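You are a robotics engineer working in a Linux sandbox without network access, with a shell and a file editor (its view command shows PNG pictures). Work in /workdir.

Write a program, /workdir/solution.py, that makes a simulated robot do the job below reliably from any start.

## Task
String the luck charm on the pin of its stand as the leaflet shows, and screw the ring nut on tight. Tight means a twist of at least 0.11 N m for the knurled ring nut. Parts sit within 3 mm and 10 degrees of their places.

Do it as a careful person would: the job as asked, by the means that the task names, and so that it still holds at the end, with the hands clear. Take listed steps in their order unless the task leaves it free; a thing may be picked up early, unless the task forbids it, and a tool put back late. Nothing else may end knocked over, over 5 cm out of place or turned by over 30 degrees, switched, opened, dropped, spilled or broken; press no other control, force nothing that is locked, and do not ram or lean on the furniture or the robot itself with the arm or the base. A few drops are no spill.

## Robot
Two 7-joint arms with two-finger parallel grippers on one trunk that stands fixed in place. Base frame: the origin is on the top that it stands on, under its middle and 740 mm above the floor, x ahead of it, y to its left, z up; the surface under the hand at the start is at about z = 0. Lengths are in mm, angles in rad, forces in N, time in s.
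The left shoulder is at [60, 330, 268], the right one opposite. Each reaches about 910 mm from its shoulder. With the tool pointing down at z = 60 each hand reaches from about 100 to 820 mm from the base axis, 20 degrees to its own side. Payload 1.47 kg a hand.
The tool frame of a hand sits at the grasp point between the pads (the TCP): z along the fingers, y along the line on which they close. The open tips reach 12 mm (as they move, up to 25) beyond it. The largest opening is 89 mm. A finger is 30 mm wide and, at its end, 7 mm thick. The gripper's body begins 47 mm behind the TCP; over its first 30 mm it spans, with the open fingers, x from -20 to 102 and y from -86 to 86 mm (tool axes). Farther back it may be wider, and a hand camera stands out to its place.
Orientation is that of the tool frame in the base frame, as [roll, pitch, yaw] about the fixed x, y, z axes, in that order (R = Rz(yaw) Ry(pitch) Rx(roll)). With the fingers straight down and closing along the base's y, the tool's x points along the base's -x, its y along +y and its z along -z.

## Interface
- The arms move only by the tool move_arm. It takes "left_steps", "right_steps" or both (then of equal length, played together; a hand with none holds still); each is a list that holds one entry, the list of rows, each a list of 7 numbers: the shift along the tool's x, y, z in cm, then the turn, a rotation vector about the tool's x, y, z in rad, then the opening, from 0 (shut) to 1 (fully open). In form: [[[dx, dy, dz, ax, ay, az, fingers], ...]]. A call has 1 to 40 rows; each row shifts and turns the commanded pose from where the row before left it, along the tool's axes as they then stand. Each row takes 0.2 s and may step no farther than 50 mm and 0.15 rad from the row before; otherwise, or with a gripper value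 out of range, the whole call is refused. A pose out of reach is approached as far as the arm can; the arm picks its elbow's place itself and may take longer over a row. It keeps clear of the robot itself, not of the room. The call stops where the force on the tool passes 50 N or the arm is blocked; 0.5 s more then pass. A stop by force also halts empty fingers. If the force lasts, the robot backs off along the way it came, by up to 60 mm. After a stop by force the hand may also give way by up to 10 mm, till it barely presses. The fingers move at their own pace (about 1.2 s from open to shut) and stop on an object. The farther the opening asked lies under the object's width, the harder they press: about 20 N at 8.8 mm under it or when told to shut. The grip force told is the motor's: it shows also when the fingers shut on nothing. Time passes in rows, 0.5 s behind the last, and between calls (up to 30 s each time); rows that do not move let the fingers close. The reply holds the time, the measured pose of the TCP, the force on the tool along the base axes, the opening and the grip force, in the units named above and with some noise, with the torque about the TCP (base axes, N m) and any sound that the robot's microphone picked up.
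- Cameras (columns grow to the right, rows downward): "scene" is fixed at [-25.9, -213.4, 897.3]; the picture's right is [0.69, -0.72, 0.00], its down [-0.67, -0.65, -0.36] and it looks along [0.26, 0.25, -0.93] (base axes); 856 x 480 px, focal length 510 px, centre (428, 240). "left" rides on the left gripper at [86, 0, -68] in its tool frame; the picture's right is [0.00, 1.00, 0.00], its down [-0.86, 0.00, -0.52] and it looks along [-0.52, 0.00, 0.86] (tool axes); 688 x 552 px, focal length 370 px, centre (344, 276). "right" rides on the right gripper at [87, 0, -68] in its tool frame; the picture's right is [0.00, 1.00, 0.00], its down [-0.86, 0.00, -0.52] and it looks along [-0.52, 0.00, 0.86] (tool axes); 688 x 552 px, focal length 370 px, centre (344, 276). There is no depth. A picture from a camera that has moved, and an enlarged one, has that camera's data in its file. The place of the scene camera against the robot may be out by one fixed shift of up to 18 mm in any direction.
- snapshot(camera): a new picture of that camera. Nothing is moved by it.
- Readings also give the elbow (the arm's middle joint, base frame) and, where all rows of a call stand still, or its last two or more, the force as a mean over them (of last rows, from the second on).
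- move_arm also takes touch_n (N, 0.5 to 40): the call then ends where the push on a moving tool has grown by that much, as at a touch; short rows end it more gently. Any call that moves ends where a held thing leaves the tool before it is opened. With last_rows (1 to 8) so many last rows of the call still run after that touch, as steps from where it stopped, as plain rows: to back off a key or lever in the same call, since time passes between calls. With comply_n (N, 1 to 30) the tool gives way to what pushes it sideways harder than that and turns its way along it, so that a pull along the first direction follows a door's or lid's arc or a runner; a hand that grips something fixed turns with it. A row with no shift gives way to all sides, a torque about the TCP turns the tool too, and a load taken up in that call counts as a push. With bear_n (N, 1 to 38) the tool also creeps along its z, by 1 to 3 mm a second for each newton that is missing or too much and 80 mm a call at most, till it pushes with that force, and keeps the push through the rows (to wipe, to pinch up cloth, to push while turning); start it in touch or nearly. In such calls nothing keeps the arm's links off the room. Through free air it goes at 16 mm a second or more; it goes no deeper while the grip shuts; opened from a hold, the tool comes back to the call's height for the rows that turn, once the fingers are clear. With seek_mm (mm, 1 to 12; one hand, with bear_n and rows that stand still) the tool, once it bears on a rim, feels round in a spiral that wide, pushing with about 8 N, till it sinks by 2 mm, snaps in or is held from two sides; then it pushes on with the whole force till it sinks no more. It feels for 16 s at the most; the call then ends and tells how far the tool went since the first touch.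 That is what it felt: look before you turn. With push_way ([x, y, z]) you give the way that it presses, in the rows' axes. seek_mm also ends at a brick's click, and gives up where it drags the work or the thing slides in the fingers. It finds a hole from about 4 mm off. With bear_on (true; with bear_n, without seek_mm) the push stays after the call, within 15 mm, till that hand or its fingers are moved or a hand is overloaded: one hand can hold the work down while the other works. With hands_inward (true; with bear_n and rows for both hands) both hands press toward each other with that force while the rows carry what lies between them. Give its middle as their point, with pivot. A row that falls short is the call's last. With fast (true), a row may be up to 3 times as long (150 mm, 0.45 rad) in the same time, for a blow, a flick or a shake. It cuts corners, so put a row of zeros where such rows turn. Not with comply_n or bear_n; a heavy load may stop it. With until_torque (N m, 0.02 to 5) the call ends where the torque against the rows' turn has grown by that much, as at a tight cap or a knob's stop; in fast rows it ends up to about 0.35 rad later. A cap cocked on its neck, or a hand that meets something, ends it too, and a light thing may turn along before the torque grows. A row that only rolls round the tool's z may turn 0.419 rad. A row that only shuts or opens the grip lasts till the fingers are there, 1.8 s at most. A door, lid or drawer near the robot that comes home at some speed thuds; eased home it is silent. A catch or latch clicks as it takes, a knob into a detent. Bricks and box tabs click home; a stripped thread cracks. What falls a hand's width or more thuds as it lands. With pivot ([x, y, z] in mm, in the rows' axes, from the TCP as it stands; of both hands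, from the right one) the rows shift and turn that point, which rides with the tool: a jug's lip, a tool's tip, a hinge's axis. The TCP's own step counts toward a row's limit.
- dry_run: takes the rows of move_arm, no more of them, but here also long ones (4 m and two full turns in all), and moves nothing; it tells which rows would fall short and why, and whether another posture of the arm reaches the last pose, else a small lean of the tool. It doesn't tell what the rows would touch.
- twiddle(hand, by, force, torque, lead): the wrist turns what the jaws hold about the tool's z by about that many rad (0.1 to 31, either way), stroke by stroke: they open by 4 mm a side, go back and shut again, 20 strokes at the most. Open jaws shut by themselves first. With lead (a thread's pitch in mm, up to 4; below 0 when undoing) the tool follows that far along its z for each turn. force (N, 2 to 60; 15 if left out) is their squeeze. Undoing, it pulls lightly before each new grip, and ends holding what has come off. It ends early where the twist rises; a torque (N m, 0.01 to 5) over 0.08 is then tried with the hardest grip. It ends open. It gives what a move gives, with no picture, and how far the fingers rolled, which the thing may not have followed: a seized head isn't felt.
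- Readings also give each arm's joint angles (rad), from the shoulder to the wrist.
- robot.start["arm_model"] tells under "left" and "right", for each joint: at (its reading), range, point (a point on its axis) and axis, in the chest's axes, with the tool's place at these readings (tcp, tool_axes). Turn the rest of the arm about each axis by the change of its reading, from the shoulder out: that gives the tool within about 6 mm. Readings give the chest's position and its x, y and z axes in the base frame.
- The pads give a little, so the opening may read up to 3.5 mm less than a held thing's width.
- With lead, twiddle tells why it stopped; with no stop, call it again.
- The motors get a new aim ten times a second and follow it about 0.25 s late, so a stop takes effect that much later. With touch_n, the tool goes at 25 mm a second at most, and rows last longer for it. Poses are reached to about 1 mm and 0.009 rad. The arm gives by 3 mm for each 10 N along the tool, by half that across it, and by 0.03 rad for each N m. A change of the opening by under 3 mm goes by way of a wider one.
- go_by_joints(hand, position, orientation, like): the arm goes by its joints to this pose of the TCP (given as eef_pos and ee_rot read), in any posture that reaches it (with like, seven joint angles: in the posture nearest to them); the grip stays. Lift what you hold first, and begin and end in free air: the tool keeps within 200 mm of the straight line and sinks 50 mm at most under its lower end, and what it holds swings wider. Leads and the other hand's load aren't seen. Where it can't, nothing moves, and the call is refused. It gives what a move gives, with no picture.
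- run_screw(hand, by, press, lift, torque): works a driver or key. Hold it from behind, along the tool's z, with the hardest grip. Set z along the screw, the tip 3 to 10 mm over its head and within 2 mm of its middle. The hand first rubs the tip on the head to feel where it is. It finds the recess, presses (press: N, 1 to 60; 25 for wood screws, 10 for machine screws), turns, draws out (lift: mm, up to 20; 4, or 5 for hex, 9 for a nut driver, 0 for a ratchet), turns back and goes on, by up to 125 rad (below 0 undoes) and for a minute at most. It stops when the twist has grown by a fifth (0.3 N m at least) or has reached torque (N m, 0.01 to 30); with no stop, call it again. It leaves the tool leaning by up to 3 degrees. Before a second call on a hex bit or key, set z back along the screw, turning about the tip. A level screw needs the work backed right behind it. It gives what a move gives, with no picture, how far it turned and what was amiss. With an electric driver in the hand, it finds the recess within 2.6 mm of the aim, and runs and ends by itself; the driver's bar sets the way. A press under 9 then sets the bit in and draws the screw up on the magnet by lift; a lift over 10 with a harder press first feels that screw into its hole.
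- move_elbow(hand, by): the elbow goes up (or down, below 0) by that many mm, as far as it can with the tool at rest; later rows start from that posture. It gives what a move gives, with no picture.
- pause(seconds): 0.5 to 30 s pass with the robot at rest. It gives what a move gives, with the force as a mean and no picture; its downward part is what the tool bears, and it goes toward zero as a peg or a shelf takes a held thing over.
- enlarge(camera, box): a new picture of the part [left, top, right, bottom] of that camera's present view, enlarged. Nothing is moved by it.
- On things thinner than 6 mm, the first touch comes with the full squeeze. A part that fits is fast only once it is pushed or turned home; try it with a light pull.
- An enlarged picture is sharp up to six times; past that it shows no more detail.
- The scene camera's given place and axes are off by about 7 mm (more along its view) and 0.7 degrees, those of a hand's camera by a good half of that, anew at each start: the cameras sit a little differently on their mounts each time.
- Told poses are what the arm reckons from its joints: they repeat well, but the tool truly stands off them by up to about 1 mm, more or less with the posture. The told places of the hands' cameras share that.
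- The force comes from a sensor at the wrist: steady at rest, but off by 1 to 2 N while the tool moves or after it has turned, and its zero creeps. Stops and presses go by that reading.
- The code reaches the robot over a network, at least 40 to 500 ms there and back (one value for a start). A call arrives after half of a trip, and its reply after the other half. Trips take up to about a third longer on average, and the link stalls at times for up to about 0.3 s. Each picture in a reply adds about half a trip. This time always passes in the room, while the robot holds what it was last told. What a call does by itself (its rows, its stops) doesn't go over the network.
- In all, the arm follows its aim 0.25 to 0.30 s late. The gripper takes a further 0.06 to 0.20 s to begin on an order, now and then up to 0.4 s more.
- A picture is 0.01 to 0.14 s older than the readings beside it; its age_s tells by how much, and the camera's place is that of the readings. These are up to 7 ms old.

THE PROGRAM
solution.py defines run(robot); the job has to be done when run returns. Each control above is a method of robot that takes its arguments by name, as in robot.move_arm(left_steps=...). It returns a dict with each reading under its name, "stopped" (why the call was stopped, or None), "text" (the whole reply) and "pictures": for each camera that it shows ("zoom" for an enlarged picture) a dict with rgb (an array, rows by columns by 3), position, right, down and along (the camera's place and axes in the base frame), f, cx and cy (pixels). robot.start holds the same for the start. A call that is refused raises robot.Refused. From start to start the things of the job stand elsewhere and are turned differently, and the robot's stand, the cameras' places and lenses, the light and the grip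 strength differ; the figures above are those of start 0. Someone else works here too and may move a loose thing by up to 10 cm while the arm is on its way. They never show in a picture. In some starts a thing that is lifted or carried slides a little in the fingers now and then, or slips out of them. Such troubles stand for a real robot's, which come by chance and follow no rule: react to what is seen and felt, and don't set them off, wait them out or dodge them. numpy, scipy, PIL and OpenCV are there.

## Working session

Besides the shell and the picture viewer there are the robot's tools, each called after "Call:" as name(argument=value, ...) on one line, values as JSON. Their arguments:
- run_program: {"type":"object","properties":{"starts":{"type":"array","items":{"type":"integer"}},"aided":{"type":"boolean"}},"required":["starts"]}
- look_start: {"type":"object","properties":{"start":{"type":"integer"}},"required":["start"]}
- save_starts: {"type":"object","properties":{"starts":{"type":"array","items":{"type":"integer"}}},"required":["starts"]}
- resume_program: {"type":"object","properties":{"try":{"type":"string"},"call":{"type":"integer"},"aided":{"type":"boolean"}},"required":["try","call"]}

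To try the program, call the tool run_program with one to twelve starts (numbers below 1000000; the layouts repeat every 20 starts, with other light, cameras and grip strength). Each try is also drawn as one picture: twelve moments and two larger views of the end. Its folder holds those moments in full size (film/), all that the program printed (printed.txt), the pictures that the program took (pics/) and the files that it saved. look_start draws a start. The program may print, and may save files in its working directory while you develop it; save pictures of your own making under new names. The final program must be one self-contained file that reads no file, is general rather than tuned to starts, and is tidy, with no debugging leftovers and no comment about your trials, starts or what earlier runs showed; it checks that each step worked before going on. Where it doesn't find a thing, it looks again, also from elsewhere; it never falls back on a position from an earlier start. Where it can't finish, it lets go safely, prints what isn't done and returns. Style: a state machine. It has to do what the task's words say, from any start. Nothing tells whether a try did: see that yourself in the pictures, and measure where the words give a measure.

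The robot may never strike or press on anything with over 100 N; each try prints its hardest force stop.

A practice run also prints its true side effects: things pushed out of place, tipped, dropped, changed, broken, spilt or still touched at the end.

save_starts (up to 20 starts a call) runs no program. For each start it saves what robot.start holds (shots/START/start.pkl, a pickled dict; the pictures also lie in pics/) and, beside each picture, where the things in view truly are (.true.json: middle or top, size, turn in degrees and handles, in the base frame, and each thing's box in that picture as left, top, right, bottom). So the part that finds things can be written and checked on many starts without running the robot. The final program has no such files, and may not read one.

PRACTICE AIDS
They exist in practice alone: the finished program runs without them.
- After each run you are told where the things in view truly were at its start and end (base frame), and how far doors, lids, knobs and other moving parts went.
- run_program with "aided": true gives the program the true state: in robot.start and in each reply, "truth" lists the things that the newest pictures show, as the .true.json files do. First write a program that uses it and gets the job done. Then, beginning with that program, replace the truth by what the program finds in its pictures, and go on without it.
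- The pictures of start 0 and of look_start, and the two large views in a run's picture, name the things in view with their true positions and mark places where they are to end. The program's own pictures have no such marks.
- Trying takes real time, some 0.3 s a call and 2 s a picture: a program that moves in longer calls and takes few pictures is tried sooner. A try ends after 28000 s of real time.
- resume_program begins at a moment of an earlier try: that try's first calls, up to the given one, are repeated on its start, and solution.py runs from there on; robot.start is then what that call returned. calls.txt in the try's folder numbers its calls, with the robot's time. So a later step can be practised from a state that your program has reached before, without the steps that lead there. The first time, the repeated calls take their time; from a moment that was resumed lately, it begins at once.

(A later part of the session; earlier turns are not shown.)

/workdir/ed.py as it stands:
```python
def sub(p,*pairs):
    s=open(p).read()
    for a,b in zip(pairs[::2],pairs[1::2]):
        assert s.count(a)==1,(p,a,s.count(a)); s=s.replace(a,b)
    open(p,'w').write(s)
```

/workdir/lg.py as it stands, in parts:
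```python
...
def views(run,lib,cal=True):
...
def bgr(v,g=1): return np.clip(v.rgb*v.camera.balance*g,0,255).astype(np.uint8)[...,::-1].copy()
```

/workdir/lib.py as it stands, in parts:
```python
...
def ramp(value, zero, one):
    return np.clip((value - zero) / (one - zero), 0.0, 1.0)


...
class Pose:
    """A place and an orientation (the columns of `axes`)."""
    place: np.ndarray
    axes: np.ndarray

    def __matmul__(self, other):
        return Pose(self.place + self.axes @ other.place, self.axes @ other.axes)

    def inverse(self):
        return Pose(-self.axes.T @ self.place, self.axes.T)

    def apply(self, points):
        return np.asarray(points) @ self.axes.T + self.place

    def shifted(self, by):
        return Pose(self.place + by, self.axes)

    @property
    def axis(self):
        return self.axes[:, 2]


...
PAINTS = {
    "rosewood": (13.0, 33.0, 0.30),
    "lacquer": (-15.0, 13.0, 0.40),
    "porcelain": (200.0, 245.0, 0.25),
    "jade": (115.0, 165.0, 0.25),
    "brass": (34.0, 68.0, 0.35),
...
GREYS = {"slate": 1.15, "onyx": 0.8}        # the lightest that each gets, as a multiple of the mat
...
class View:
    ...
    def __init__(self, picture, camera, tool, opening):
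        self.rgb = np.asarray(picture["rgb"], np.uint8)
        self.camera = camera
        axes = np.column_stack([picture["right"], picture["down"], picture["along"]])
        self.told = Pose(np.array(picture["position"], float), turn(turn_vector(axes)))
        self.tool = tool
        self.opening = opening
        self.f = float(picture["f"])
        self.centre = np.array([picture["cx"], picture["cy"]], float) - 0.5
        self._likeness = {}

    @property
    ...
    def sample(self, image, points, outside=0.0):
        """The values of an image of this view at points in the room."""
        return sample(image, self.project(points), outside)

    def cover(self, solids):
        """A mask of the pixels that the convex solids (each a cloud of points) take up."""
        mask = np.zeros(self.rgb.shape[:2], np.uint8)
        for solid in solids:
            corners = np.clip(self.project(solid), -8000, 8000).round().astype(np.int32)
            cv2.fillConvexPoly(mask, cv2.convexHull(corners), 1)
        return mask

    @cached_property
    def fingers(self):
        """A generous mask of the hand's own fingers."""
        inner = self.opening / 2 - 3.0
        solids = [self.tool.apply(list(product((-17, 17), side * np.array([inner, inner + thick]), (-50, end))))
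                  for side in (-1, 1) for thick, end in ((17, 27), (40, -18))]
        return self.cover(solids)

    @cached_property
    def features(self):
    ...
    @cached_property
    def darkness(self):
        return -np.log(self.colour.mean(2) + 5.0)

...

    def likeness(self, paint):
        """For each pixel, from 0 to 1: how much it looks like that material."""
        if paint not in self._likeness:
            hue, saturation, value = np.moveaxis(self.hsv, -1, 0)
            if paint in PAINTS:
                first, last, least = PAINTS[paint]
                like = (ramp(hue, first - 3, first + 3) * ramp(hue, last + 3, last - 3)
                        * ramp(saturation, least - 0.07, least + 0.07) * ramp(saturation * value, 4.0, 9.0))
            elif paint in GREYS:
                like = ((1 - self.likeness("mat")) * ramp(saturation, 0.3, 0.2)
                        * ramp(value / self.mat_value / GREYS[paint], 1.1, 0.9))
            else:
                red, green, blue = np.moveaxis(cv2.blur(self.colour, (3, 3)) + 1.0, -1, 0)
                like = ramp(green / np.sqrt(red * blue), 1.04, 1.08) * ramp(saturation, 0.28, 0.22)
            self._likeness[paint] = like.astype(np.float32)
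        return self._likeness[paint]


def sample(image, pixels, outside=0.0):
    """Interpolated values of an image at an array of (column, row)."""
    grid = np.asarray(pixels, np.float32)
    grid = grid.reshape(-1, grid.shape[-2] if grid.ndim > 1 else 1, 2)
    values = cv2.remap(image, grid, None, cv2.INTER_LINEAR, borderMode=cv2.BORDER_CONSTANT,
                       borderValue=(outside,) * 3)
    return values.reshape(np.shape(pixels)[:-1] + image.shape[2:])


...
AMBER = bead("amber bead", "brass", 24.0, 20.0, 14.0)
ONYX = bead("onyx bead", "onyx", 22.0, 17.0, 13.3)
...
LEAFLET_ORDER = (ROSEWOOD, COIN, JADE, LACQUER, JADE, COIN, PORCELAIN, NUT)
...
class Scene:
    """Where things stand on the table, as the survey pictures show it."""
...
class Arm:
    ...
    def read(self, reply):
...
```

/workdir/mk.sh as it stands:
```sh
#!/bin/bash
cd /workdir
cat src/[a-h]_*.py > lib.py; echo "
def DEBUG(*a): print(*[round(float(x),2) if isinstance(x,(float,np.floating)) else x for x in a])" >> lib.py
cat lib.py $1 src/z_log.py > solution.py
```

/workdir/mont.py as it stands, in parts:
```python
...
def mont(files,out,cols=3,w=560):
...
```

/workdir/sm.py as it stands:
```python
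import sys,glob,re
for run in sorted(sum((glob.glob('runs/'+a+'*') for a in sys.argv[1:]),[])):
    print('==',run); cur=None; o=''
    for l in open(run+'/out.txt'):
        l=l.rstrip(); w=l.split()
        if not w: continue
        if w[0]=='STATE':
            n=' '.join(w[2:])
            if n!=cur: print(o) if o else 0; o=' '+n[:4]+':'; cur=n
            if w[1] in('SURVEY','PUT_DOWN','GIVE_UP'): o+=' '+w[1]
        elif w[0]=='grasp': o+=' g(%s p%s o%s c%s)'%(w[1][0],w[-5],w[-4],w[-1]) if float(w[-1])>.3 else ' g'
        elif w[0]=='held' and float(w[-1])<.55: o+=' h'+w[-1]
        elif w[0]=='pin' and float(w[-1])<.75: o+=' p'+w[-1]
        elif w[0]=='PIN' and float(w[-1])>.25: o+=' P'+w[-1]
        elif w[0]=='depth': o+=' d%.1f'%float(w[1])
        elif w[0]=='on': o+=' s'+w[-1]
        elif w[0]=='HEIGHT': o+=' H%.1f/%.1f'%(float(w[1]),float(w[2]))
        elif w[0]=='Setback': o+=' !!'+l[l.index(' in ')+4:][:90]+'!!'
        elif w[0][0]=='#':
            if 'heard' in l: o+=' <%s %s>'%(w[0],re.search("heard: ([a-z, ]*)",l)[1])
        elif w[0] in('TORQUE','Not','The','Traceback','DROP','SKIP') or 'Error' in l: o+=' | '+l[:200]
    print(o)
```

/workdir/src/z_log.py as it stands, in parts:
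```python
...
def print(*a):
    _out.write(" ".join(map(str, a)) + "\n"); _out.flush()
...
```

Call:
run_program(starts=[23,26,28,31,33,36,39,22,25,29,34,37], aided=true)

```text
start 23: the simulator could not run this start; take another

start 26: the program ran to its end; ended at 1790 s after 880 calls; force stops 0; side effects: none; picture: runs/015_start26/film.png
truly, at the start (base frame, mm): stringing stand middle [341.0, 40.0, 106.0], turned -91.0 degrees; rosewood bead middle [264.0, -95.0, 9.0], turned -38.0 degrees; large brass coin middle [335.0, -100.0, 19.0], turned -90.0 degrees; jade disc middle [405.0, -100.0, 23.0], turned -90.0 degrees; lacquer bead middle [241.0, 234.0, 13.0], turned -103.0 degrees; jade disc middle [405.0, -175.0, 23.0], turned -90.0 degrees; large brass coin middle [335.0, -175.0, 19.0], turned -90.0 degrees; porcelain bead middle [473.0, 326.0, 9.0], turned 143.0 degrees; knurled ring nut middle [456.0, -209.0, 21.0], turned -78.0 degrees; coin board middle [370.0, -165.0, 11.0], turned -90.0 degrees; luck charm leaflet middle [569.0, 39.0, 133.0], turned -92.0 degrees; amber bead middle [405.0, 170.0, 18.0], turned -90.0 degrees; bead board middle [370.0, 235.0, 4.0], turned -90.0 degrees; onyx bead middle [335.0, 300.0, 17.0], turned -90.0 degrees
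truly, at the end (base frame, mm): stringing stand middle [341.0, 40.0, 106.0], turned -91.0 degrees; jade disc middle [341.0, 39.0, 143.0], turned -59.0 degrees; lacquer bead middle [342.0, 40.0, 160.0], turned -95.0 degrees; jade disc middle [341.0, 40.0, 178.0], turned -70.0 degrees; large brass coin middle [341.0, 39.0, 183.0], turned -55.0 degrees; porcelain bead middle [342.0, 39.0, 193.0], turned 109.0 degrees; knurled ring nut middle [230.0, 56.0, 9.0], turned 59.0 degrees; onyx bead middle [335.0, 300.0, 16.0], turned -90.0 degrees; bead board middle [370.0, 235.0, 4.0], turned -90.0 degrees; coin board middle [370.0, -165.0, 11.0], turned -90.0 degrees; amber bead middle [405.0, 170.0, 18.0], turned -90.0 degrees

start 28: the simulator could not run this start; take another

start 31: the program ran to its end; ended at 860 s after 348 calls; force stops 0; side effects: none; picture: runs/015_start31/film.png
truly, at the start (base frame, mm): stringing stand middle [289.0, -67.0, 106.0], turned 173.0 degrees; rosewood bead middle [374.0, 268.0, 9.0], turned -87.0 degrees; large brass coin middle [335.0, -200.0, 19.0], turned -90.0 degrees; jade disc middle [405.0, -200.0, 23.0], turned -90.0 degrees; lacquer bead middle [435.0, 149.0, 21.0], turned -94.0 degrees; jade disc middle [405.0, -275.0, 23.0], turned -90.0 degrees; large brass coin middle [335.0, -275.0, 19.0], turned -90.0 degrees; porcelain bead middle [411.0, -89.0, 9.0], turned 173.0 degrees; knurled ring nut middle [320.0, -428.0, 19.0], turned 146.0 degrees; luck charm leaflet middle [564.0, -80.0, 133.0], turned -89.0 degrees; amber bead middle [405.0, 70.0, 18.0], turned -90.0 degrees; bead board middle [370.0, 135.0, 4.0], turned -90.0 degrees; onyx bead middle [335.0, 200.0, 17.0],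 turned -90.0 degrees; coin board middle [370.0, -265.0, 11.0], turned -90.0 degrees
truly, at the end (base frame, mm): stringing stand middle [289.0, -67.0, 106.0], turned 173.0 degrees; rosewood bead middle [290.0, -66.0, 127.0], turned -45.0 degrees; large brass coin middle [290.0, -66.0, 137.0], turned -74.0 degrees; jade disc middle [289.0, -66.0, 143.0], turned -64.0 degrees; lacquer bead middle [290.0, -67.0, 160.0], turned -121.0 degrees; jade disc middle [289.0, -66.0, 178.0], turned -61.0 degrees; large brass coin middle [289.0, -66.0, 184.0], turned -60.0 degrees; porcelain bead middle [290.0, -67.0, 193.0], turned -179.0 degrees; knurled ring nut middle [289.0, -67.0, 221.0], turned -177.0 degrees; onyx bead middle [335.0, 200.0, 17.0], turned -90.0 degrees; coin board middle [371.0, -265.0, 11.0], turned -90.0 degrees; bead board middle [370.0, 135.0, 4.0], turned -90.0 degrees; amber bead middle [405.0, 70.0, 18.0], turned -90.0 degrees

start 33: the program ran to its end; ended at 875 s after 354 calls; force stops 0; side effects: none; picture: runs/015_start33/film.png
truly, at the start (base frame, mm): stringing stand middle [167.0, -71.0, 106.0], turned -85.0 degrees; rosewood bead middle [106.0, 62.0, 9.0], turned -131.0 degrees; large brass coin middle [185.0, -200.0, 19.0], turned -90.0 degrees; jade disc middle [255.0, -200.0, 23.0], turned -90.0 degrees; lacquer bead middle [222.0, 270.0, 13.0], turned -139.0 degrees; jade disc middle [255.0, -275.0, 23.0], turned -90.0 degrees; large brass coin middle [185.0, -275.0, 19.0], turned -90.0 degrees; porcelain bead middle [300.0, -86.0, 9.0], turned -90.0 degrees; knurled ring nut middle [292.0, -129.0, 19.0], turned -55.0 degrees; luck charm leaflet middle [426.0, -54.0, 133.0], turned -89.0 degrees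; amber bead middle [256.0, 79.0, 18.0], turned -94.0 degrees; bead board middle [225.0, 146.0, 4.0], turned -94.0 degrees; onyx bead middle [194.0, 213.0, 17.0], turned -94.0 degrees; coin board middle [220.0, -265.0, 11.0], turned -90.0 degrees
truly, at the end (base frame, mm): stringing stand middle [167.0, -71.0, 106.0], turned -85.0 degrees; jade disc middle [166.0, -71.0, 143.0], turned -40.0 degrees; lacquer bead middle [166.0, -71.0, 160.0], turned 103.0 degrees; jade disc middle [167.0, -71.0, 178.0], turned -45.0 degrees; large brass coin middle [167.0, -71.0, 184.0], turned -61.0 degrees; porcelain bead middle [167.0, -71.0, 193.0], turned -55.0 degrees; knurled ring nut middle [167.0, -71.0, 221.0], turned -107.0 degrees; onyx bead middle [194.0, 213.0, 17.0], turned -94.0 degrees; coin board middle [221.0, -265.0, 11.0], turned -90.0 degrees; bead board middle [225.0, 146.0, 4.0], turned -94.0 degrees; amber bead middle [256.0, 79.0, 18.0], turned -94.0 degrees; luck charm leaflet middle [426.0, -54.0, 133.0], turned -89.0 degrees

start 36: the program ran to its end; ended at 742 s after 326 calls; force stops 0; side effects: none; picture: runs/015_start36/film.png
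truly, at the start (base frame, mm): stringing stand middle [173.0, 79.0, 106.0], turned -81.0 degrees; rosewood bead middle [334.0, 365.0, 9.0], turned -141.0 degrees; large brass coin middle [185.0, -50.0, 19.0], turned -90.0 degrees; jade disc middle [255.0, -50.0, 23.0], turned -90.0 degrees; lacquer bead middle [284.0, 420.0, 13.0], turned -96.0 degrees; jade disc middle [255.0, -125.0, 23.0], turned -90.0 degrees; large brass coin middle [185.0, -125.0, 19.0], turned -90.0 degrees; porcelain bead middle [250.0, 336.0, 17.0], turned -18.0 degrees; knurled ring nut middle [180.0, -175.0, 27.0], turned 111.0 degrees; luck charm leaflet middle [430.0, 85.0, 133.0], turned -90.0 degrees; amber bead middle [255.0, 220.0, 18.0], turned -90.0 degrees; bead board middle [220.0, 285.0, 4.0], turned -90.0 degrees; coin board middle [220.0, -115.0, 11.0], turned -90.0 degrees
truly, at the end (base frame, mm): stringing stand middle [173.0, 79.0, 106.0], turned -81.0 degrees; rosewood bead middle [172.0, 79.0, 127.0], turned 134.0 degrees; jade disc middle [173.0, 79.0, 143.0], turned -59.0 degrees; lacquer bead middle [173.0, 80.0, 160.0], turned -175.0 degrees; jade disc middle [173.0, 80.0, 178.0], turned -48.0 degrees; large brass coin middle [173.0, 79.0, 184.0], turned -56.0 degrees; porcelain bead middle [173.0, 80.0, 193.0], turned -67.0 degrees; knurled ring nut middle [173.0, 79.0, 221.0], turned 91.0 degrees; onyx bead middle [185.0, 350.0, 17.0], turned -90.0 degrees; bead board middle [220.0, 285.0, 4.0], turned -90.0 degrees; amber bead middle [255.0, 220.0, 18.0], turned -90.0 degrees; coin board middle [220.0, -115.0, 11.0], turned -90.0 degrees; luck charm leaflet middle [430.0, 85.0, 133.0], turned -90.0 degrees

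start 39: the simulator could not run this start; take another

start 22: the simulator could not run this start; take another

start 25: the program ran to its end; ended at 757 s after 320 calls; force stops 0; side effects: none; picture: runs/015_start25/film.png
truly, at the start (base frame, mm): stringing stand middle [281.0, -116.0, 106.0], turned -84.0 degrees; rosewood bead middle [349.0, 73.0, 17.0], turned 74.0 degrees; large brass coin middle [285.0, -250.0, 19.0], turned -90.0 degrees; jade disc middle [355.0, -250.0, 23.0], turned -90.0 degrees; lacquer bead middle [338.0, 250.0, 13.0], turned 165.0 degrees; jade disc middle [355.0, -325.0, 23.0], turned -90.0 degrees; large brass coin middle [285.0, -325.0, 19.0], turned -90.0 degrees; porcelain bead middle [401.0, -135.0, 9.0], turned -41.0 degrees; knurled ring nut middle [293.0, -467.0, 19.0], turned 163.0 degrees; luck charm leaflet middle [530.0, -115.0, 133.0], turned -90.0 degrees; amber bead middle [337.0, 24.0, 18.0], turned -85.0 degrees; coin board middle [320.0, -315.0, 11.0], turned -90.0 degrees; bead board middle [297.0, 86.0, 4.0], turned -85.0 degrees; onyx bead middle [257.0, 148.0, 17.0], turned -85.0 degrees
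truly, at the end (base frame, mm): stringing stand middle [281.0, -116.0, 106.0], turned -84.0 degrees; rosewood bead middle [281.0, -116.0, 127.0], turned 56.0 degrees; jade disc middle [280.0, -116.0, 143.0], turned -70.0 degrees; lacquer bead middle [280.0, -116.0, 160.0], turned 130.0 degrees; jade disc middle [281.0, -116.0, 178.0], turned -57.0 degrees; large brass coin middle [281.0, -116.0, 184.0], turned -57.0 degrees; porcelain bead middle [280.0, -116.0, 193.0], turned -25.0 degrees; knurled ring nut middle [281.0, -116.0, 221.0], turned -166.0 degrees; coin board middle [320.0, -315.0, 11.0], turned -90.0 degrees; onyx bead middle [257.0, 148.0, 17.0], turned -85.0 degrees; bead board middle [297.0, 86.0, 4.0], turned -85.0 degrees; amber bead middle [337.0, 24.0, 18.0], turned -85.0 degrees; red t-shirt middle [199.0, 657.0, 43.0], its own corners (two of the hem, then the upper outer ends) [[118.0, 669.0, 7.0], [207.0, 684.0, 6.0], [218.0, 557.0, 6.0], [145.0, 733.0, 7.0]], the middle of its top edge [287.0, 597.0, 7.0], 16% lying open

start 29: the simulator could not run this start; take another

start 34: the program did not end by itself; ended at 79 s after 50 calls; force stops 0; side effects: ch wood is still touched; picture: runs/015_start34/film.png
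truly, at the start (base frame, mm): stringing stand middle [172.0, -1.0, 106.0], turned -91.0 degrees; rosewood bead middle [126.0, 136.0, 9.0], turned 171.0 degrees; large brass coin middle [185.0, -150.0, 19.0], turned -90.0 degrees; jade disc middle [255.0, -150.0, 23.0], turned -90.0 degrees; lacquer bead middle [344.0, 273.0, 13.0], turned 102.0 degrees; jade disc middle [255.0, -225.0, 23.0], turned -90.0 degrees; large brass coin middle [185.0, -225.0, 19.0], turned -90.0 degrees; porcelain bead middle [237.0, 168.0, 17.0], turned 132.0 degrees; knurled ring nut middle [313.0, -258.0, 19.0], turned 126.0 degrees; luck charm leaflet middle [418.0, -4.0, 133.0], turned -87.0 degrees; amber bead middle [255.0, 120.0, 18.0], turned -90.0 degrees; bead board middle [220.0, 185.0, 4.0], turned -90.0 degrees; onyx bead middle [185.0, 250.0, 17.0], turned -90.0 degrees; coin board middle [220.0, -215.0, 11.0], turned -90.0 degrees
truly, at the end (base frame, mm): stringing stand middle [172.0, -1.0, 106.0], turned -91.0 degrees; rosewood bead middle [175.0, -63.0, 246.0], turned 170.0 degrees; large brass coin middle [185.0, -150.0, 19.0], turned -90.0 degrees; jade disc middle [255.0, -150.0, 23.0], turned -90.0 degrees; lacquer bead middle [344.0, 273.0, 13.0], turned 102.0 degrees; jade disc middle [255.0, -225.0, 23.0], turned -90.0 degrees; large brass coin middle [185.0, -225.0, 19.0], turned -90.0 degrees; porcelain bead middle [237.0, 168.0, 17.0], turned 132.0 degrees; knurled ring nut middle [313.0, -258.0, 19.0], turned 126.0 degrees; luck charm leaflet middle [418.0, -4.0, 133.0], turned -87.0 degrees; coin board middle [220.0, -215.0, 11.0], turned -90.0 degrees; amber bead middle [255.0, 120.0, 18.0], turned -90.0 degrees; bead board middle [220.0, 185.0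, 4.0], turned -90.0 degrees; onyx bead middle [185.0, 250.0, 17.0], turned -90.0 degrees

start 37: the program ran to its end; ended at 896 s after 316 calls; force stops 0; side effects: none; picture: runs/015_start37/film.png
truly, at the start (base frame, mm): stringing stand middle [309.0, 46.0, 106.0], turned -179.0 degrees; rosewood bead middle [256.0, -99.0, 9.0], turned -55.0 degrees; large brass coin middle [335.0, -100.0, 19.0], turned -90.0 degrees; jade disc middle [405.0, -100.0, 23.0], turned -90.0 degrees; lacquer bead middle [501.0, 320.0, 13.0], turned 164.0 degrees; jade disc middle [405.0, -175.0, 23.0], turned -90.0 degrees; large brass coin middle [335.0, -175.0, 19.0], turned -90.0 degrees; porcelain bead middle [251.0, 197.0, 9.0], turned -175.0 degrees; knurled ring nut middle [420.0, 31.0, 19.0], turned 87.0 degrees; coin board middle [370.0, -165.0, 11.0], turned -90.0 degrees; amber bead middle [385.0, 194.0, 18.0], turned -89.0 degrees; luck charm leaflet middle [574.0, 7.0, 133.0], turned -91.0 degrees; bead board middle [349.0, 259.0, 4.0], turned -89.0 degrees; onyx bead middle [314.0, 323.0, 17.0], turned -89.0 degrees
truly, at the end (base frame, mm): stringing stand middle [309.0, 46.0, 106.0], turned -179.0 degrees; jade disc middle [310.0, 46.0, 143.0], turned -77.0 degrees; lacquer bead middle [309.0, 46.0, 160.0], turned 117.0 degrees; jade disc middle [310.0, 46.0, 178.0], turned -67.0 degrees; large brass coin middle [309.0, 46.0, 184.0], turned -52.0 degrees; porcelain bead middle [310.0, 46.0, 193.0], turned 146.0 degrees; knurled ring nut middle [309.0, 46.0, 221.0], turned 60.0 degrees; onyx bead middle [314.0, 323.0, 17.0], turned -89.0 degrees; bead board middle [349.0, 259.0, 4.0], turned -89.0 degrees; amber bead middle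 [385.0, 194.0, 18.0], turned -89.0 degrees; coin board middle [370.0, -165.0, 11.0], turned -90.0 degrees
```

```bash
cd /workdir; python3 sm.py 015; grep -c leant runs/015*/out.txt | grep -v ":0"
```

```text
== runs/015_start22
 rose: SURVEY
== runs/015_start23
 rose: SURVEY
== runs/015_start25
 rose: SURVEY g d6.9 s0.54 H-1.1/0.1
 bras: g d7.3 s0.81 H0.8/0.0
 jade: g d7.4 s0.84 H-0.5/0.0
 lacq: g d2.7 d7.3 s0.44 H-0.2/0.3
 jade: g d7.4 s0.73 H-0.7/0.2
 bras: g d7.0 s0.89 H-0.7/0.2
 porc: g(G p0.0 o-4 c1.1) d7.3 s0.66 H-0.9/0.1
 ring: g d6.6 s0.8 H3.6/0.0 s0.86 H-2.2/0.1 | The luck charm is strung, and the ring nut is tight.
== runs/015_start26
 rose: SURVEY g d7.4 s0.57 H-0.4/0.2
 bras: g d5.9 s0.74 H-0.6/0.3
 jade: g d6.7 s0.8 H-0.9/0.1
 lacq: g d7.0 s0.45 H-0.3/0.0
 jade: g d7.1 s0.72 H-0.7/0.1
 bras: g d7.3 s0.8 H0.1/0.2
 porc: g d7.3 s0.54 H-0.4/0.1
 ring: g(G p0.0 o-7 c0.51) g(G p0.0 o-7 c1.33) <#302 thud> !!FIND_PIN: the right arm was stopped (right hand): the held thing left the tool; the comman!! SURVEY g(G p-0.1 o10 c1.6) g(G p0.6 o-10 c3.36) h0.47 h0.49 d-0.6 h0.5 d1.3 h0.51 d-0.2 h0.48 d0.3 h0.54 d1.8 h0.51 d1.1 h0.5 d0.5 !!THREAD: it does not go on the pin!! SURVEY h0.48 d-0.5 h0.54 d1.8 h0.46 d1.4 h0.42 d2.5 h0.51 d-0.5 h0.45 d0.3 d6.8 <#485 thud> s0.12 !!INSPECT: it is not to be seen on the pin!! SURVEY g(G p0.8 o-7 c4.26) g(G p0.0 o-10 c2.66) !!APPROACH: it is not where it was!! SURVEY g(G p0.8 o-7 c4.26) g(G p0.0 o-10 c3.63) !!APPROACH: it is not where it was!! SURVEY g(G p0.8 o-7 c4.26) g(G p0.0 o-10 c2.66) !!APPROACH: it is not where it was!! SURVEY g(G p0.8 o-7 c4.26) g(G p0.0 o-10 c3.62) !!APPROACH: no hand can get at it!! SURVEY g(G p0.8 o-7 c4.26) g(G p0.0 o-10 c2.62) !!APPROACH: no hand can get at it!! SURVEY g(G p0.8 o-7 c4.26) g(G p0.8 o-4 c5.06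) !!PICK: the fingers have shut to 17 mm!! SURVEY g(G p0.0 o-10 c5.23) g(G p0.8 o-4 c3.17) g(G p0.0 o-10 c4.16) d-6.3 d-7.0 h0.39 d4.2 h0.42 d-7.4 h0.45 d-8.2 h0.5 d-5.3 h0.46 d-4.4 !!THREAD: it does not go on the pin!! GIVE_UP | Not done: ring nut. The ring nut is not tight.
== runs/015_start28
 rose: SURVEY g(G p-0.2 o4 c0.67)
== runs/015_start29
 rose: SURVEY g(G p-0.3 o7 c1.08) !!PICK: the fingers have shut to 14 mm!! SURVEY
== runs/015_start31
 rose: SURVEY g !!APPROACH: it is not where it was!! SURVEY g d6.9 s0.63 H-0.7/0.1
 bras: g d6.8 s0.78 H-2.2/0.2
 jade: g d7.5 s0.83 H-2.0/0.2
 lacq: g d7.5 s0.5 H-0.6/0.3
 jade: g d7.0 s0.69 H-0.8/0.1
 bras: g d7.2 s0.83 H-1.2/0.0
 porc: g d7.5 s0.68 H0.0/0.3
 ring: g d6.9 s0.82 H3.7/0.0 s0.82 H0.5/0.8 | The luck charm is strung, and the ring nut is tight.
== runs/015_start33
 rose: SURVEY g(G p-0.2 o-4 c1.04) h0.45 d7.0 s0.6 H-1.2/0.0
 bras: g(G p-0.2 o0 c0.46) d7.5 s0.77 H-1.0/0.1
 jade: g d6.9 s0.8 H-1.5/0.1
 lacq: g(G p-0.3 o0 c0.69) !!FIND_PIN: the left arm fell short of its aim!! SURVEY d6.3 s0.38 H-0.1/0.0
 jade: g d6.6 s0.76 H0.2/0.2
 bras: g(G p-0.4 o4 c1.1) d6.4 s0.82 H-0.2/0.1
 porc: g(G p0.0 o-10 c0.94) d7.7 s0.68 H0.5/0.1
 ring: g d6.2 s0.83 H3.8/0.1 s0.82 H-0.5/0.1 | The luck charm is strung, and the ring nut is tight.
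== runs/015_start34
 rose: SURVEY g(G p0.2 o-4 c0.66)
== runs/015_start36
 rose: SURVEY g P0.27 d7.6 s0.59 H-1.6/0.1
 bras: g d7.1 s0.82 H0.2/0.2
 jade: g d7.2 s0.84 H-0.4/0.0
 lacq: g P0.29 d7.4 s0.48 H-0.7/0.2
 jade: g d7.8 s0.73 H0.0/0.3
 bras: g d6.7 s0.82 H-0.9/0.0
 porc: g(G p-0.2 o4 c0.77) d6.7 s0.67 H0.7/0.0
 ring: g(G p-0.2 o4 c0.86) d6.1 s0.81 H3.8/0.0 s0.85 H0.0/0.5 | The luck charm is strung, and the ring nut is tight.
== runs/015_start37
 rose: SURVEY g d6.6 s0.67 H0.3/0.2
 bras: g d7.4 s0.78 H0.7/0.3
 jade: g d6.7 s0.83 H0.3/0.2
 lacq: g d6.9 s0.47 H-0.3/0.2
 jade: g d7.2 s0.73 H0.3/0.3
 bras: g d7.8 s0.8 H-1.1/0.1
 porc: g d7.2 s0.64 H1.2/0.0
 ring: g d6.3 s0.8 H3.6/0.0 s0.89 H-0.3/0.0 | The luck charm is strung, and the ring nut is tight.
== runs/015_start39
 rose: SURVEY
```

```bash
cd /workdir && free -m; for s in 22 23 28 29 34 39; do echo == $s; ls runs/015_start$s; cat runs/015_start$s/printed.txt | tail -n 5; tail -n 2 runs/015_start$s/out.txt | cut -c1-200; done; grep "real time" runs/015*/out.txt; grep -B22 "shut to 14" runs/015_start29/out.txt | cut -c1-230; grep -B8 "fell short" runs/015_start33/out.txt | cut -c1-420
```

```text
               total        used        free      shared  buff/cache   available
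Mem:            3984         369        3542          13         298        3615
Swap:              0           0           0
== 22
log.pkl
out.txt
pics
printed.txt
solution.py
stand 0.76 [279.93  36.17   0.  ] 17.0
board 0.89 [351.15 247.66   0.  ] 9.0
== 23
log.pkl
out.txt
pics
printed.txt
solution.py
   #25 27s go_by_joints l 0  [300.1, 330.2, 304.7] F [-2.2, -1.5, 0.2] T -0.21 w 88.7 0.0 [ 0.2 -0.7  0.2  2.4 -0.3  1.6  2.1] 
   #26 snapshot {'camera': 'left'} 
== 28
log.pkl
out.txt
pics
printed.txt
solution.py
   #51 122s move_arm r 5  [297.2, -46.2, 263.6] F [-0.2, 0.0, -0.1] T 0.01 w 23.9 21.8 [ 0.7 -0.2  0.2  2.1  0.   1.5 -0.1] 
   #52 enlarge {'camera': 'right'} 
== 29
log.pkl
out.txt
pics
printed.txt
solution.py
   #68 snapshot {'camera': 'left'} 
stand 0.66 [222.97 191.37   0.  ] 11.0
== 34
calls.txt
film
film.png
log.pkl
out.txt
pics
printed.txt
solution.py
   #49 enlarge {'camera': 'left'} 
pin [171.52  -0.56 212.57] 0.91
== 39
log.pkl
out.txt
pics
printed.txt
solution.py
   #25 34s go_by_joints l 0  [300.2, 329.5, 304.5] F [-0.2, -0.4, -0.7] T 0.01 w 88.8 0.1 [ 0.2 -0.7  0.2  2.4 -0.3  1.6  2.1] 
   #26 snapshot {'camera': 'left'} 
runs/015_start25/out.txt:real time 2201 cpu 106
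runs/015_start26/out.txt:real time 3570 cpu 320
runs/015_start31/out.txt:real time 2319 cpu 108
runs/015_start33/out.txt:real time 2335 cpu 114
runs/015_start36/out.txt:real time 2181 cpu 107
runs/015_start37/out.txt:real time 2322 cpu 114
STATE APPROACH rosewood bead
   #28 dry_run  every row is in reach
grasp Gleft [166. 458.   9.] 3.14 -0.3 7 0.0 5.06 1.08
   #29 44s go_by_joints l 0  [165.6, 458.2, 305.3] F [0.1, -0.2, -0.2] T -0.12 w 88.8 0.0 [-0.6 -0.9 -0.   2.5 -0.2  1.8 -0.6] 
   #30 45s move_arm l 4  [164.8, 457.5, 246.1] F [0.3, -0.1, 0.0] T -0.11 w 34.5 0.1 [-0.6 -0.9 -0.   2.7 -0.2  1.7 -0.6] 
   #31 48s move_arm l 4 {'touch_n': 7.0} [165.2, 457.2, 190.4] F [0.1, -0.1, 0.0] T -0.01 w 34.5 0.0 [-0.6 -0.9 -0.   2.8 -0.2  1.5 -0.6] 
   #32 enlarge {'camera': 'left'} 
seen 0.0 [166.29 457.03   6.92] [ 0. -0.  1.] 0.71
seen 0.4 [166.32 457.02   7.02] [0.01 0.   1.  ] 0.72
seen 1.57 [165.85 456.97   5.95] [-0.96  0.19 -0.19] 0.59
   #33 55s move_arm l 6 {'touch_n': 7.0} [166.9, 457.4, 80.0] F [-0.1, -0.1, 0.0] T -0.01 w 34.5 0.0 [-0.6 -0.7 -0.1  3.1 -0.3  1.  -0.5] 
   #34 enlarge {'camera': 'left'} 
seen 0.0 [166.66 457.12   7.7 ] [-0.  0.  1.] 0.62
seen 0.4 [166.71 457.12   7.7 ] [-0.01  0.    1.  ] 0.6
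seen 1.57 [167.47 457.17   8.51] [0.53 0.82 0.22] 0.45
   #35 dry_run  every row is in reach
STATE PICK rosewood bead
   #36 87s move_arm l 2  [166.8, 457.4, 74.3] F [0.0, 0.3, -0.1] T 0.01 w 34.5 0.0 [-0.6 -0.7 -0.1  3.1 -0.3  1.  -0.5] 
   #37 90s move_arm l 3 {'touch_n': 7.0} [167.9, 457.2, 37.0] F [-0.1, -0.1, 0.1] T 0.0 w 34.5 0.0 [-0.6 -0.5 -0.1  3.1 -0.3  0.8 -0.4] 
   #38 92s move_arm l 7 {'touch_n': 4.0} [167.1, 457.6, 30.1] F [0.1, 0.0, 0.0] T 0.0 w 34.5 0.1 [-0.6 -0.4 -0.1  3.1 -0.3  0.7 -0.4] 
   #39 enlarge {'camera': 'left'} 
   #40 94s move_arm l 1  [167.1, 457.4, 30.1] F [0.2, 0.1, -0.2] T 0.0 w 13.6 0.1 [-0.6 -0.4 -0.1  3.1 -0.3  0.7 -0.4] 
Setback with the rosewood bead in PICK: the fingers have shut to 14 mm
   #151 dry_run  left hand would fall short: row 11 (row 11: the arm would meet the other arm; short by 5.0 mm and 0.017 rad; no clear posture reaches the last pose from here; it does with the tool turned by [-0.262, 0.0, -0.052] rad about the base axes)
   #152 dry_run  every row is in reach
   #153 dry_run  every row is in reach
   #154 dry_run  every row is in reach
   #155 374s move_arm l 11  [222.6, 265.4, 305.3] F [-0.2, 0.0, 0.0] T -0.01 w 25.2 25.1 [ 0.2 -1.   0.3  2.5 -0.   1.7 -1.1] 
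   #156 376s go_by_joints l 0  [225.9, 106.9, 305.3] F [-0.1, -0.2, 0.0] T 0.0 w 25.2 24.5 [ 0.9 -0.5  0.1  2.3 -0.1  1.6 -0.7] 
   #157 378s go_by_joints l 0  [115.6, -61.5, 305.1] F [-0.1, -0.1, 0.5] T 0.0 w 25.2 24.7 [ 1.4 -0.   0.1  1.8 -0.1  1.6 -0.4] 
   #158 379s move_arm l 3  [116.4, -61.4, 276.6] F [-0.1, -0.1, 0.3] T 0.0 w 25.2 24.7 [ 1.4 -0.   0.1  1.9 -0.1  1.6 -0.4] ['left hand out of reach, approached as far as the arm can: row 2 (row 2: the arm would meet the other arm; short by 13.0 mm and 0.0 rad)']
Setback with the lacquer bead in FIND_PIN: the left arm fell short of its aim
```

```bash
cd /workdir && python3 - <<'E'
from ed import sub
s=open('src/b_camera.py').read()
i=s.index('    def likeness(self, paint):'); j=s.index('def sample(image')
s=s[:i]+'''    @lru_cache(maxsize=3)
    def likeness(self, paint):
        """For each pixel, from 0 to 1: how much it looks like that material."""
        hue, saturation, value = np.moveaxis(self.hsv, -1, 0)
        if paint in PAINTS:
            first, last, least = PAINTS[paint]
            return (ramp(hue, first - 3, first + 3) * ramp(hue, last + 3, last - 3)
                    * ramp(saturation, least - 0.07, least + 0.07) * ramp(saturation * value, 4.0, 9.0))
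        if paint in GREYS:
            return ((1 - self.likeness("mat")) * ramp(saturation, 0.3, 0.2)
                    * ramp(value / self.mat_value / GREYS[paint], 1.1, 0.9))
        red, green, blue = np.moveaxis(cv2.blur(self.colour, (3, 3)) + 1.0, -1, 0)
        return ramp(green / np.sqrt(red * blue), 1.04, 1.08) * ramp(saturation, 0.28, 0.22)


'''+s[j:]
for n in ('colour','hsv','tone','darkness'):
    s=s.replace('    @cached_property\n    def %s('%n,'    @property\n    @lru_cache(maxsize=2)\n    def %s('%n)
s=s.replace('        self._likeness = {}\n','')
open('src/b_camera.py','w').write(s)
E
./mk.sh; cat > t_map.py <<'E'
import lg,lib,numpy as np,glob,sys,time,resource
from lib import *
L,A,V=lg.views('015_start29',lib)
for n in (32,34,39): print([t['centre'] for t in L[n][2]['truth'] if 'rose' in t['name']])
t=time.time(); sc=Scene(V[:12],LEAFLET_ORDER+(AMBER,ONYX),[]); print(time.time()-t,resource.getrusage(0).ru_maxrss/1e3,V[0].likeness('slate').dtype)
E
python3 t_map.py; grep -nE "^(seen|held|grasp|expected|Setb|depth)" runs/015_start26/out.txt | awk -F: '$1>440' | cut -c1-130 | head -60
```

```text
[[167.0, 457.0, 9.0]]
[[167.0, 457.0, 9.0]]
[[163.0, 540.0, 9.0]]
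stand 0.68 [222.97 191.37   0.  ] 11.0
board 0.86 [281.45 402.08   0.  ] 1.5
board 0.79 [270. -16.   0.] 0.0
leaflet 0.53 [476.67 192.07   0.  ] 1.0
jade disc 0.86 [306. -26.   0.]
jade disc 0.85 [306.  50.   0.]
brass coin 1.0 [236. -24.   0.]
brass coin 0.99 [236.  50.   0.]
lacquer bead 0.93 [340. 198.   0.]
rosewood bead 0.97 [166. 458.   0.]
amber bead 0.97 [318. 336.   0.]
porcelain bead 0.97 [212. 398.   0.]
ring nut 0.96 [ 360. -188.    0.]
onyx bead 0.78 [246. 464.   0.]
brightness [318. 336.   0.] [1.74 1.98 2.15 2.61]
brightness [ 360. -188.    0.] [0.82 0.97 1.17 1.79]
5.656644582748413 279.144 float32
446:seen 0.0 [ 449.94 -208.76    8.37] [0. 0. 1.] 0.4
447:seen 0.4 [ 451.83 -208.87   12.13] [0.36 0.02 0.93] 0.61
448:seen 1.57 [ 450.24 -209.56   14.38] [-0.47 -0.87 -0.17] 0.32
451:seen 0.0 [ 456.83 -208.43    4.48] [0. 0. 1.] 0.32
452:seen 0.4 [ 451.58 -208.61   11.12] [0.38 0.02 0.92] 0.58
453:seen 1.57 [ 453.22 -208.81   13.34] [-0.41 -0.91 -0.08] 0.36
461:expected [-7.07  0.43 15.26] [ 0.38 -0.02 -0.92]
464:held [-6.41 -2.11 15.62] [ 0.39  0.09 -0.92] 0.57
471:Setback with the ring nut in FIND_PIN: the right arm was stopped (right hand): the held thing left the tool; the commanded pos
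512:grasp Gright [ 448. -220.    8.] -0.0 -0.1 10 0.0 5.73 1.6
517:seen 0.0 [ 452.02 -219.75    5.25] [-0.  0.  1.] 0.56
518:seen 0.4 [ 451.32 -219.38    9.48] [-0.36 -0.16  0.92] 0.53
519:seen 1.57 [ 450.4  -219.39   10.63] [-1.    0.02  0.  ] 0.63
522:seen 0.0 [ 442.44 -219.86    1.03] [-0. -0.  1.] 0.34
523:seen 0.4 [ 452.28 -219.55    9.61] [-0.44 -0.12  0.89] 0.49
524:seen 1.57 [ 450.36 -219.77   10.36] [-1.    0.03  0.01] 0.69
526:grasp Gright [ 450.05 -219.79   10.86] 3.14 0.6 -10 0.0 7.55 3.36
532:seen 0.0 [ 450.68 -218.77   10.44] [0. 0. 1.] 0.41
533:seen 0.4 [ 447.26 -218.71    9.97] [ 0.39 -0.01  0.92] 0.36
534:seen 1.57 [ 449.73 -218.84    8.96] [-1.    0.03  0.01] 0.5
537:seen 0.0 [ 449.79 -218.76    6.31] [ 0. -0.  1.] 0.4
538:seen 0.4 [ 446.26 -218.84    6.43] [0.34 0.06 0.94] 0.4
539:seen 1.57 [ 449.81 -218.84    9.68] [-1.    0.03  0.03] 0.49
547:expected [-10.37  -1.    20.8 ] [ 0.57  0.   -0.82]
550:held [-11.32  -0.73  21.75] [ 0.62  0.09 -0.78] 0.47
569:held [-10.19  -0.61  21.03] [ 0.62  0.1  -0.78] 0.49
574:depth -0.56
577:held [-12.13  -0.68  21.83] [ 0.63  0.11 -0.77] 0.5
582:depth 1.28
585:held [-10.93  -0.7   21.01] [ 0.66  0.08 -0.75] 0.51
590:depth -0.22
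593:held [-11.46  -0.85  21.44] [ 0.64  0.07 -0.77] 0.48
598:depth 0.31
601:held [-12.49  -0.66  22.28] [ 0.66  0.07 -0.74] 0.54
606:depth 1.83
609:held [-11.9   -0.9   21.69] [ 0.66  0.06 -0.75] 0.51
614:depth 1.15
617:held [-11.91  -0.73  21.66] [ 0.66  0.06 -0.75] 0.5
622:depth 0.45
624:Setback with the ring nut in THREAD: it does not go on the pin
679:held [-10.83  -0.69  21.25] [ 0.62  0.07 -0.78] 0.48
684:depth -0.52
687:held [-12.73  -0.65  22.55] [ 0.68  0.07 -0.73] 0.54
692:depth 1.78
695:held [-12.86   0.1   22.61] [ 0.7  -0.16 -0.7 ] 0.46
700:depth 1.37
703:held [-10.09  -0.24  25.13] [ 0.67 -0.18 -0.72] 0.42
708:depth 2.48
711:held [-6.06  2.25 23.55] [ 0.45 -0.19 -0.87] 0.51
716:depth -0.53
719:held [-11.94  -0.21  22.66] [ 0.36 -0.24 -0.9 ] 0.45
724:depth 0.28
727:held [-19.7    4.59  26.14] [-0.24 -0.26 -0.94] 0.59
731:depth 6.75
737:Setback with the ring nut in INSPECT: it is not to be seen on the pin
779:grasp Gleft [350. 122.   8.] 1.57 0.8 -7 0.0 0.66 4.26
785:seen 0.0 [349.86 119.93  11.31] [-0.  0.  1.] 0.45
786:seen 0.4 [362.15 120.09   7.77] [-0.31 -0.18  0.94] 0.36
787:seen 1.57 [350.53 120.27   5.69] [0.92 0.11 0.37] 0.4
790:seen 0.0 [349.88 119.64  11.97] [ 0. -0.  1.] 0.47
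```

```bash
cd /workdir && cat > show.py <<'E'
import lg,lib,mont,sys,cv2,numpy as np
run=sys.argv[1]; ns=[int(a) for a in sys.argv[2:]]
L,A,V=lg.views(run,lib)
if not ns:
    print([(v.n,v.tag[:4]) for v in V if v.kind=='enlarge'])
ims=[]
for v in V:
    if v.n in ns:
        im=lg.bgr(v); cv2.putText(im,'%d %s'%(v.n,v.tag),(5,25),0,.8,(0,255,255),2); ims.append(im)
        key=v.tag.split()[1]
        print(v.n,[(t['centre'],t['tilt'],t['yaw']) for t in v.truth or [] if key in t['name'] and 'stand' not in t['name']])
if ims: mont.mont(ims,'v/m.png',3 if len(ims)<7 else 4,520 if len(ims)<7 else 420)
E
sed -n 455,472p runs/015_start26/out.txt | cut -c1-200; python3 show.py 015_start26 | cut -c700-1500
```

```text
STATE PICK ring nut
   #292 570s move_arm r 2  [458.8, -208.6, 71.6] F [-0.1, 0.1, 0.6] T 0.0 w 33.4 0.1 [ 0.2  0.1  0.1  2.4 -0.   0.6  0.3] 
   #293 572s move_arm r 3 {'touch_n': 7.0} [458.1, -208.5, 34.7] F [0.1, 0.3, -0.1] T 0.0 w 33.4 0.1 [ 0.2  0.2  0.1  2.4 -0.   0.5  0.3] 
   #294 574s move_arm r 8 {'touch_n': 4.0} [458.7, -208.2, 26.3] F [0.2, -0.1, 0.3] T -0.01 w 33.4 0.0 [ 0.2  0.2  0.1  2.4 -0.   0.5  0.3] 
   #295 enlarge {'camera': 'right'} 
   #296 576s move_arm r 1  [458.7, -208.2, 26.4] F [0.3, 0.3, 0.2] T 0.0 w 21.7 23.2 [ 0.2  0.2  0.1  2.4 -0.   0.5  0.3] 
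expected [-7.07  0.43 15.26] [ 0.38 -0.02 -0.92]
   #297 579s move_arm r 8  [459.0, -208.3, 52.0] F [-0.4, 0.0, -0.7] T -0.01 w 21.7 23.2 [ 0.2  0.2  0.1  2.4 -0.   0.6  0.3] 
   #298 enlarge {'camera': 'right'} 
held [-6.41 -2.11 15.62] [ 0.39  0.09 -0.92] 0.57
STATE FIND_PIN ring nut
   #299 dry_run  every row is in reach
   #300 dry_run  every row is in reach
   #301 dry_run  every row is in reach
   #302 584s move_arm r 12  [459.7, -207.8, 305.2] F [-0.1, -0.3, -0.3] T -0.01 w 12.5 0.0 [ 0.2 -0.2  0.1  2.   0.   1.3  0.3] ['heard: thud']
   #303 585s go_by_joints r 0  [459.3, -207.2, 305.0] F [-0.3, 0.5, -0.2] T 0.0 w 12.5 0.0 [ 0.2 -0.2  0.1  2.   0.   1.3  0.3] ['stopped (right hand): the held thing left the tool; the commanded pose
Setback with the ring nut in FIND_PIN: the right arm was stopped (right hand): the held thing left the tool; the commanded pose is now the measured one
STATE RECOVER ring nut
SP'), (245, 'APPR'), (247, 'APPR'), (252, 'PICK'), (255, 'PICK'), (262, 'FIND'), (264, 'FIND'), (266, 'THRE'), (273, 'INSP'), (280, 'APPR'), (282, 'APPR'), (288, 'APPR'), (290, 'APPR'), (295, 'PICK'), (298, 'PICK'), (335, 'APPR'), (337, 'APPR'), (343, 'APPR'), (345, 'APPR'), (350, 'PICK'), (353, 'PICK'), (362, 'FIND'), (364, 'FIND'), (366, 'THRE'), (372, 'THRE'), (378, 'THRE'), (384, 'THRE'), (390, 'THRE'), (396, 'THRE'), (402, 'THRE'), (441, 'FIND'), (443, 'FIND'), (445, 'THRE'), (451, 'THRE'), (457, 'THRE'), (463, 'THRE'), (469, 'THRE'), (475, 'THRE'), (481, 'THRE'), (487, 'INSP'), (521, 'APPR'), (523, 'APPR'), (529, 'APPR'), (563, 'APPR'), (565, 'APPR'), (573, 'APPR'), (575, 'APPR'), (609, 'APPR'), (611, 'APPR'), (617, 'APPR'), (651, 'APPR'), (653, 'APPR'), (661, 'APPR'), (663, 'APPR'), 
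```

```bash
cd /workdir && python3 show.py 015_start26 290 298 335 337 345 353 366 390 521 523 529 575
```

```text
290 [([456.0, -209.0, 21.0], 25, -77.0)]
298 [([457.0, -208.0, 47.0], 24, -80.0)]
335 [([439.0, -219.0, 11.0], 89, -92.0)]
337 [([439.0, -219.0, 11.0], 89, -92.0)]
345 [([439.0, -219.0, 11.0], 89, -92.0)]
353 [([439.0, -219.0, 35.0], 89, -90.0)]
366 [([338.0, 51.0, 245.0], 93, -167.0)]
390 [([337.0, 50.0, 236.0], 94, -166.0)]
521 [([361.0, 121.0, 8.0], 111, -78.0)]
523 [([361.0, 121.0, 8.0], 111, -78.0)]
529 [([361.0, 121.0, 8.0], 111, -78.0)]
575 [([361.0, 121.0, 8.0], 111, -78.0)]
```

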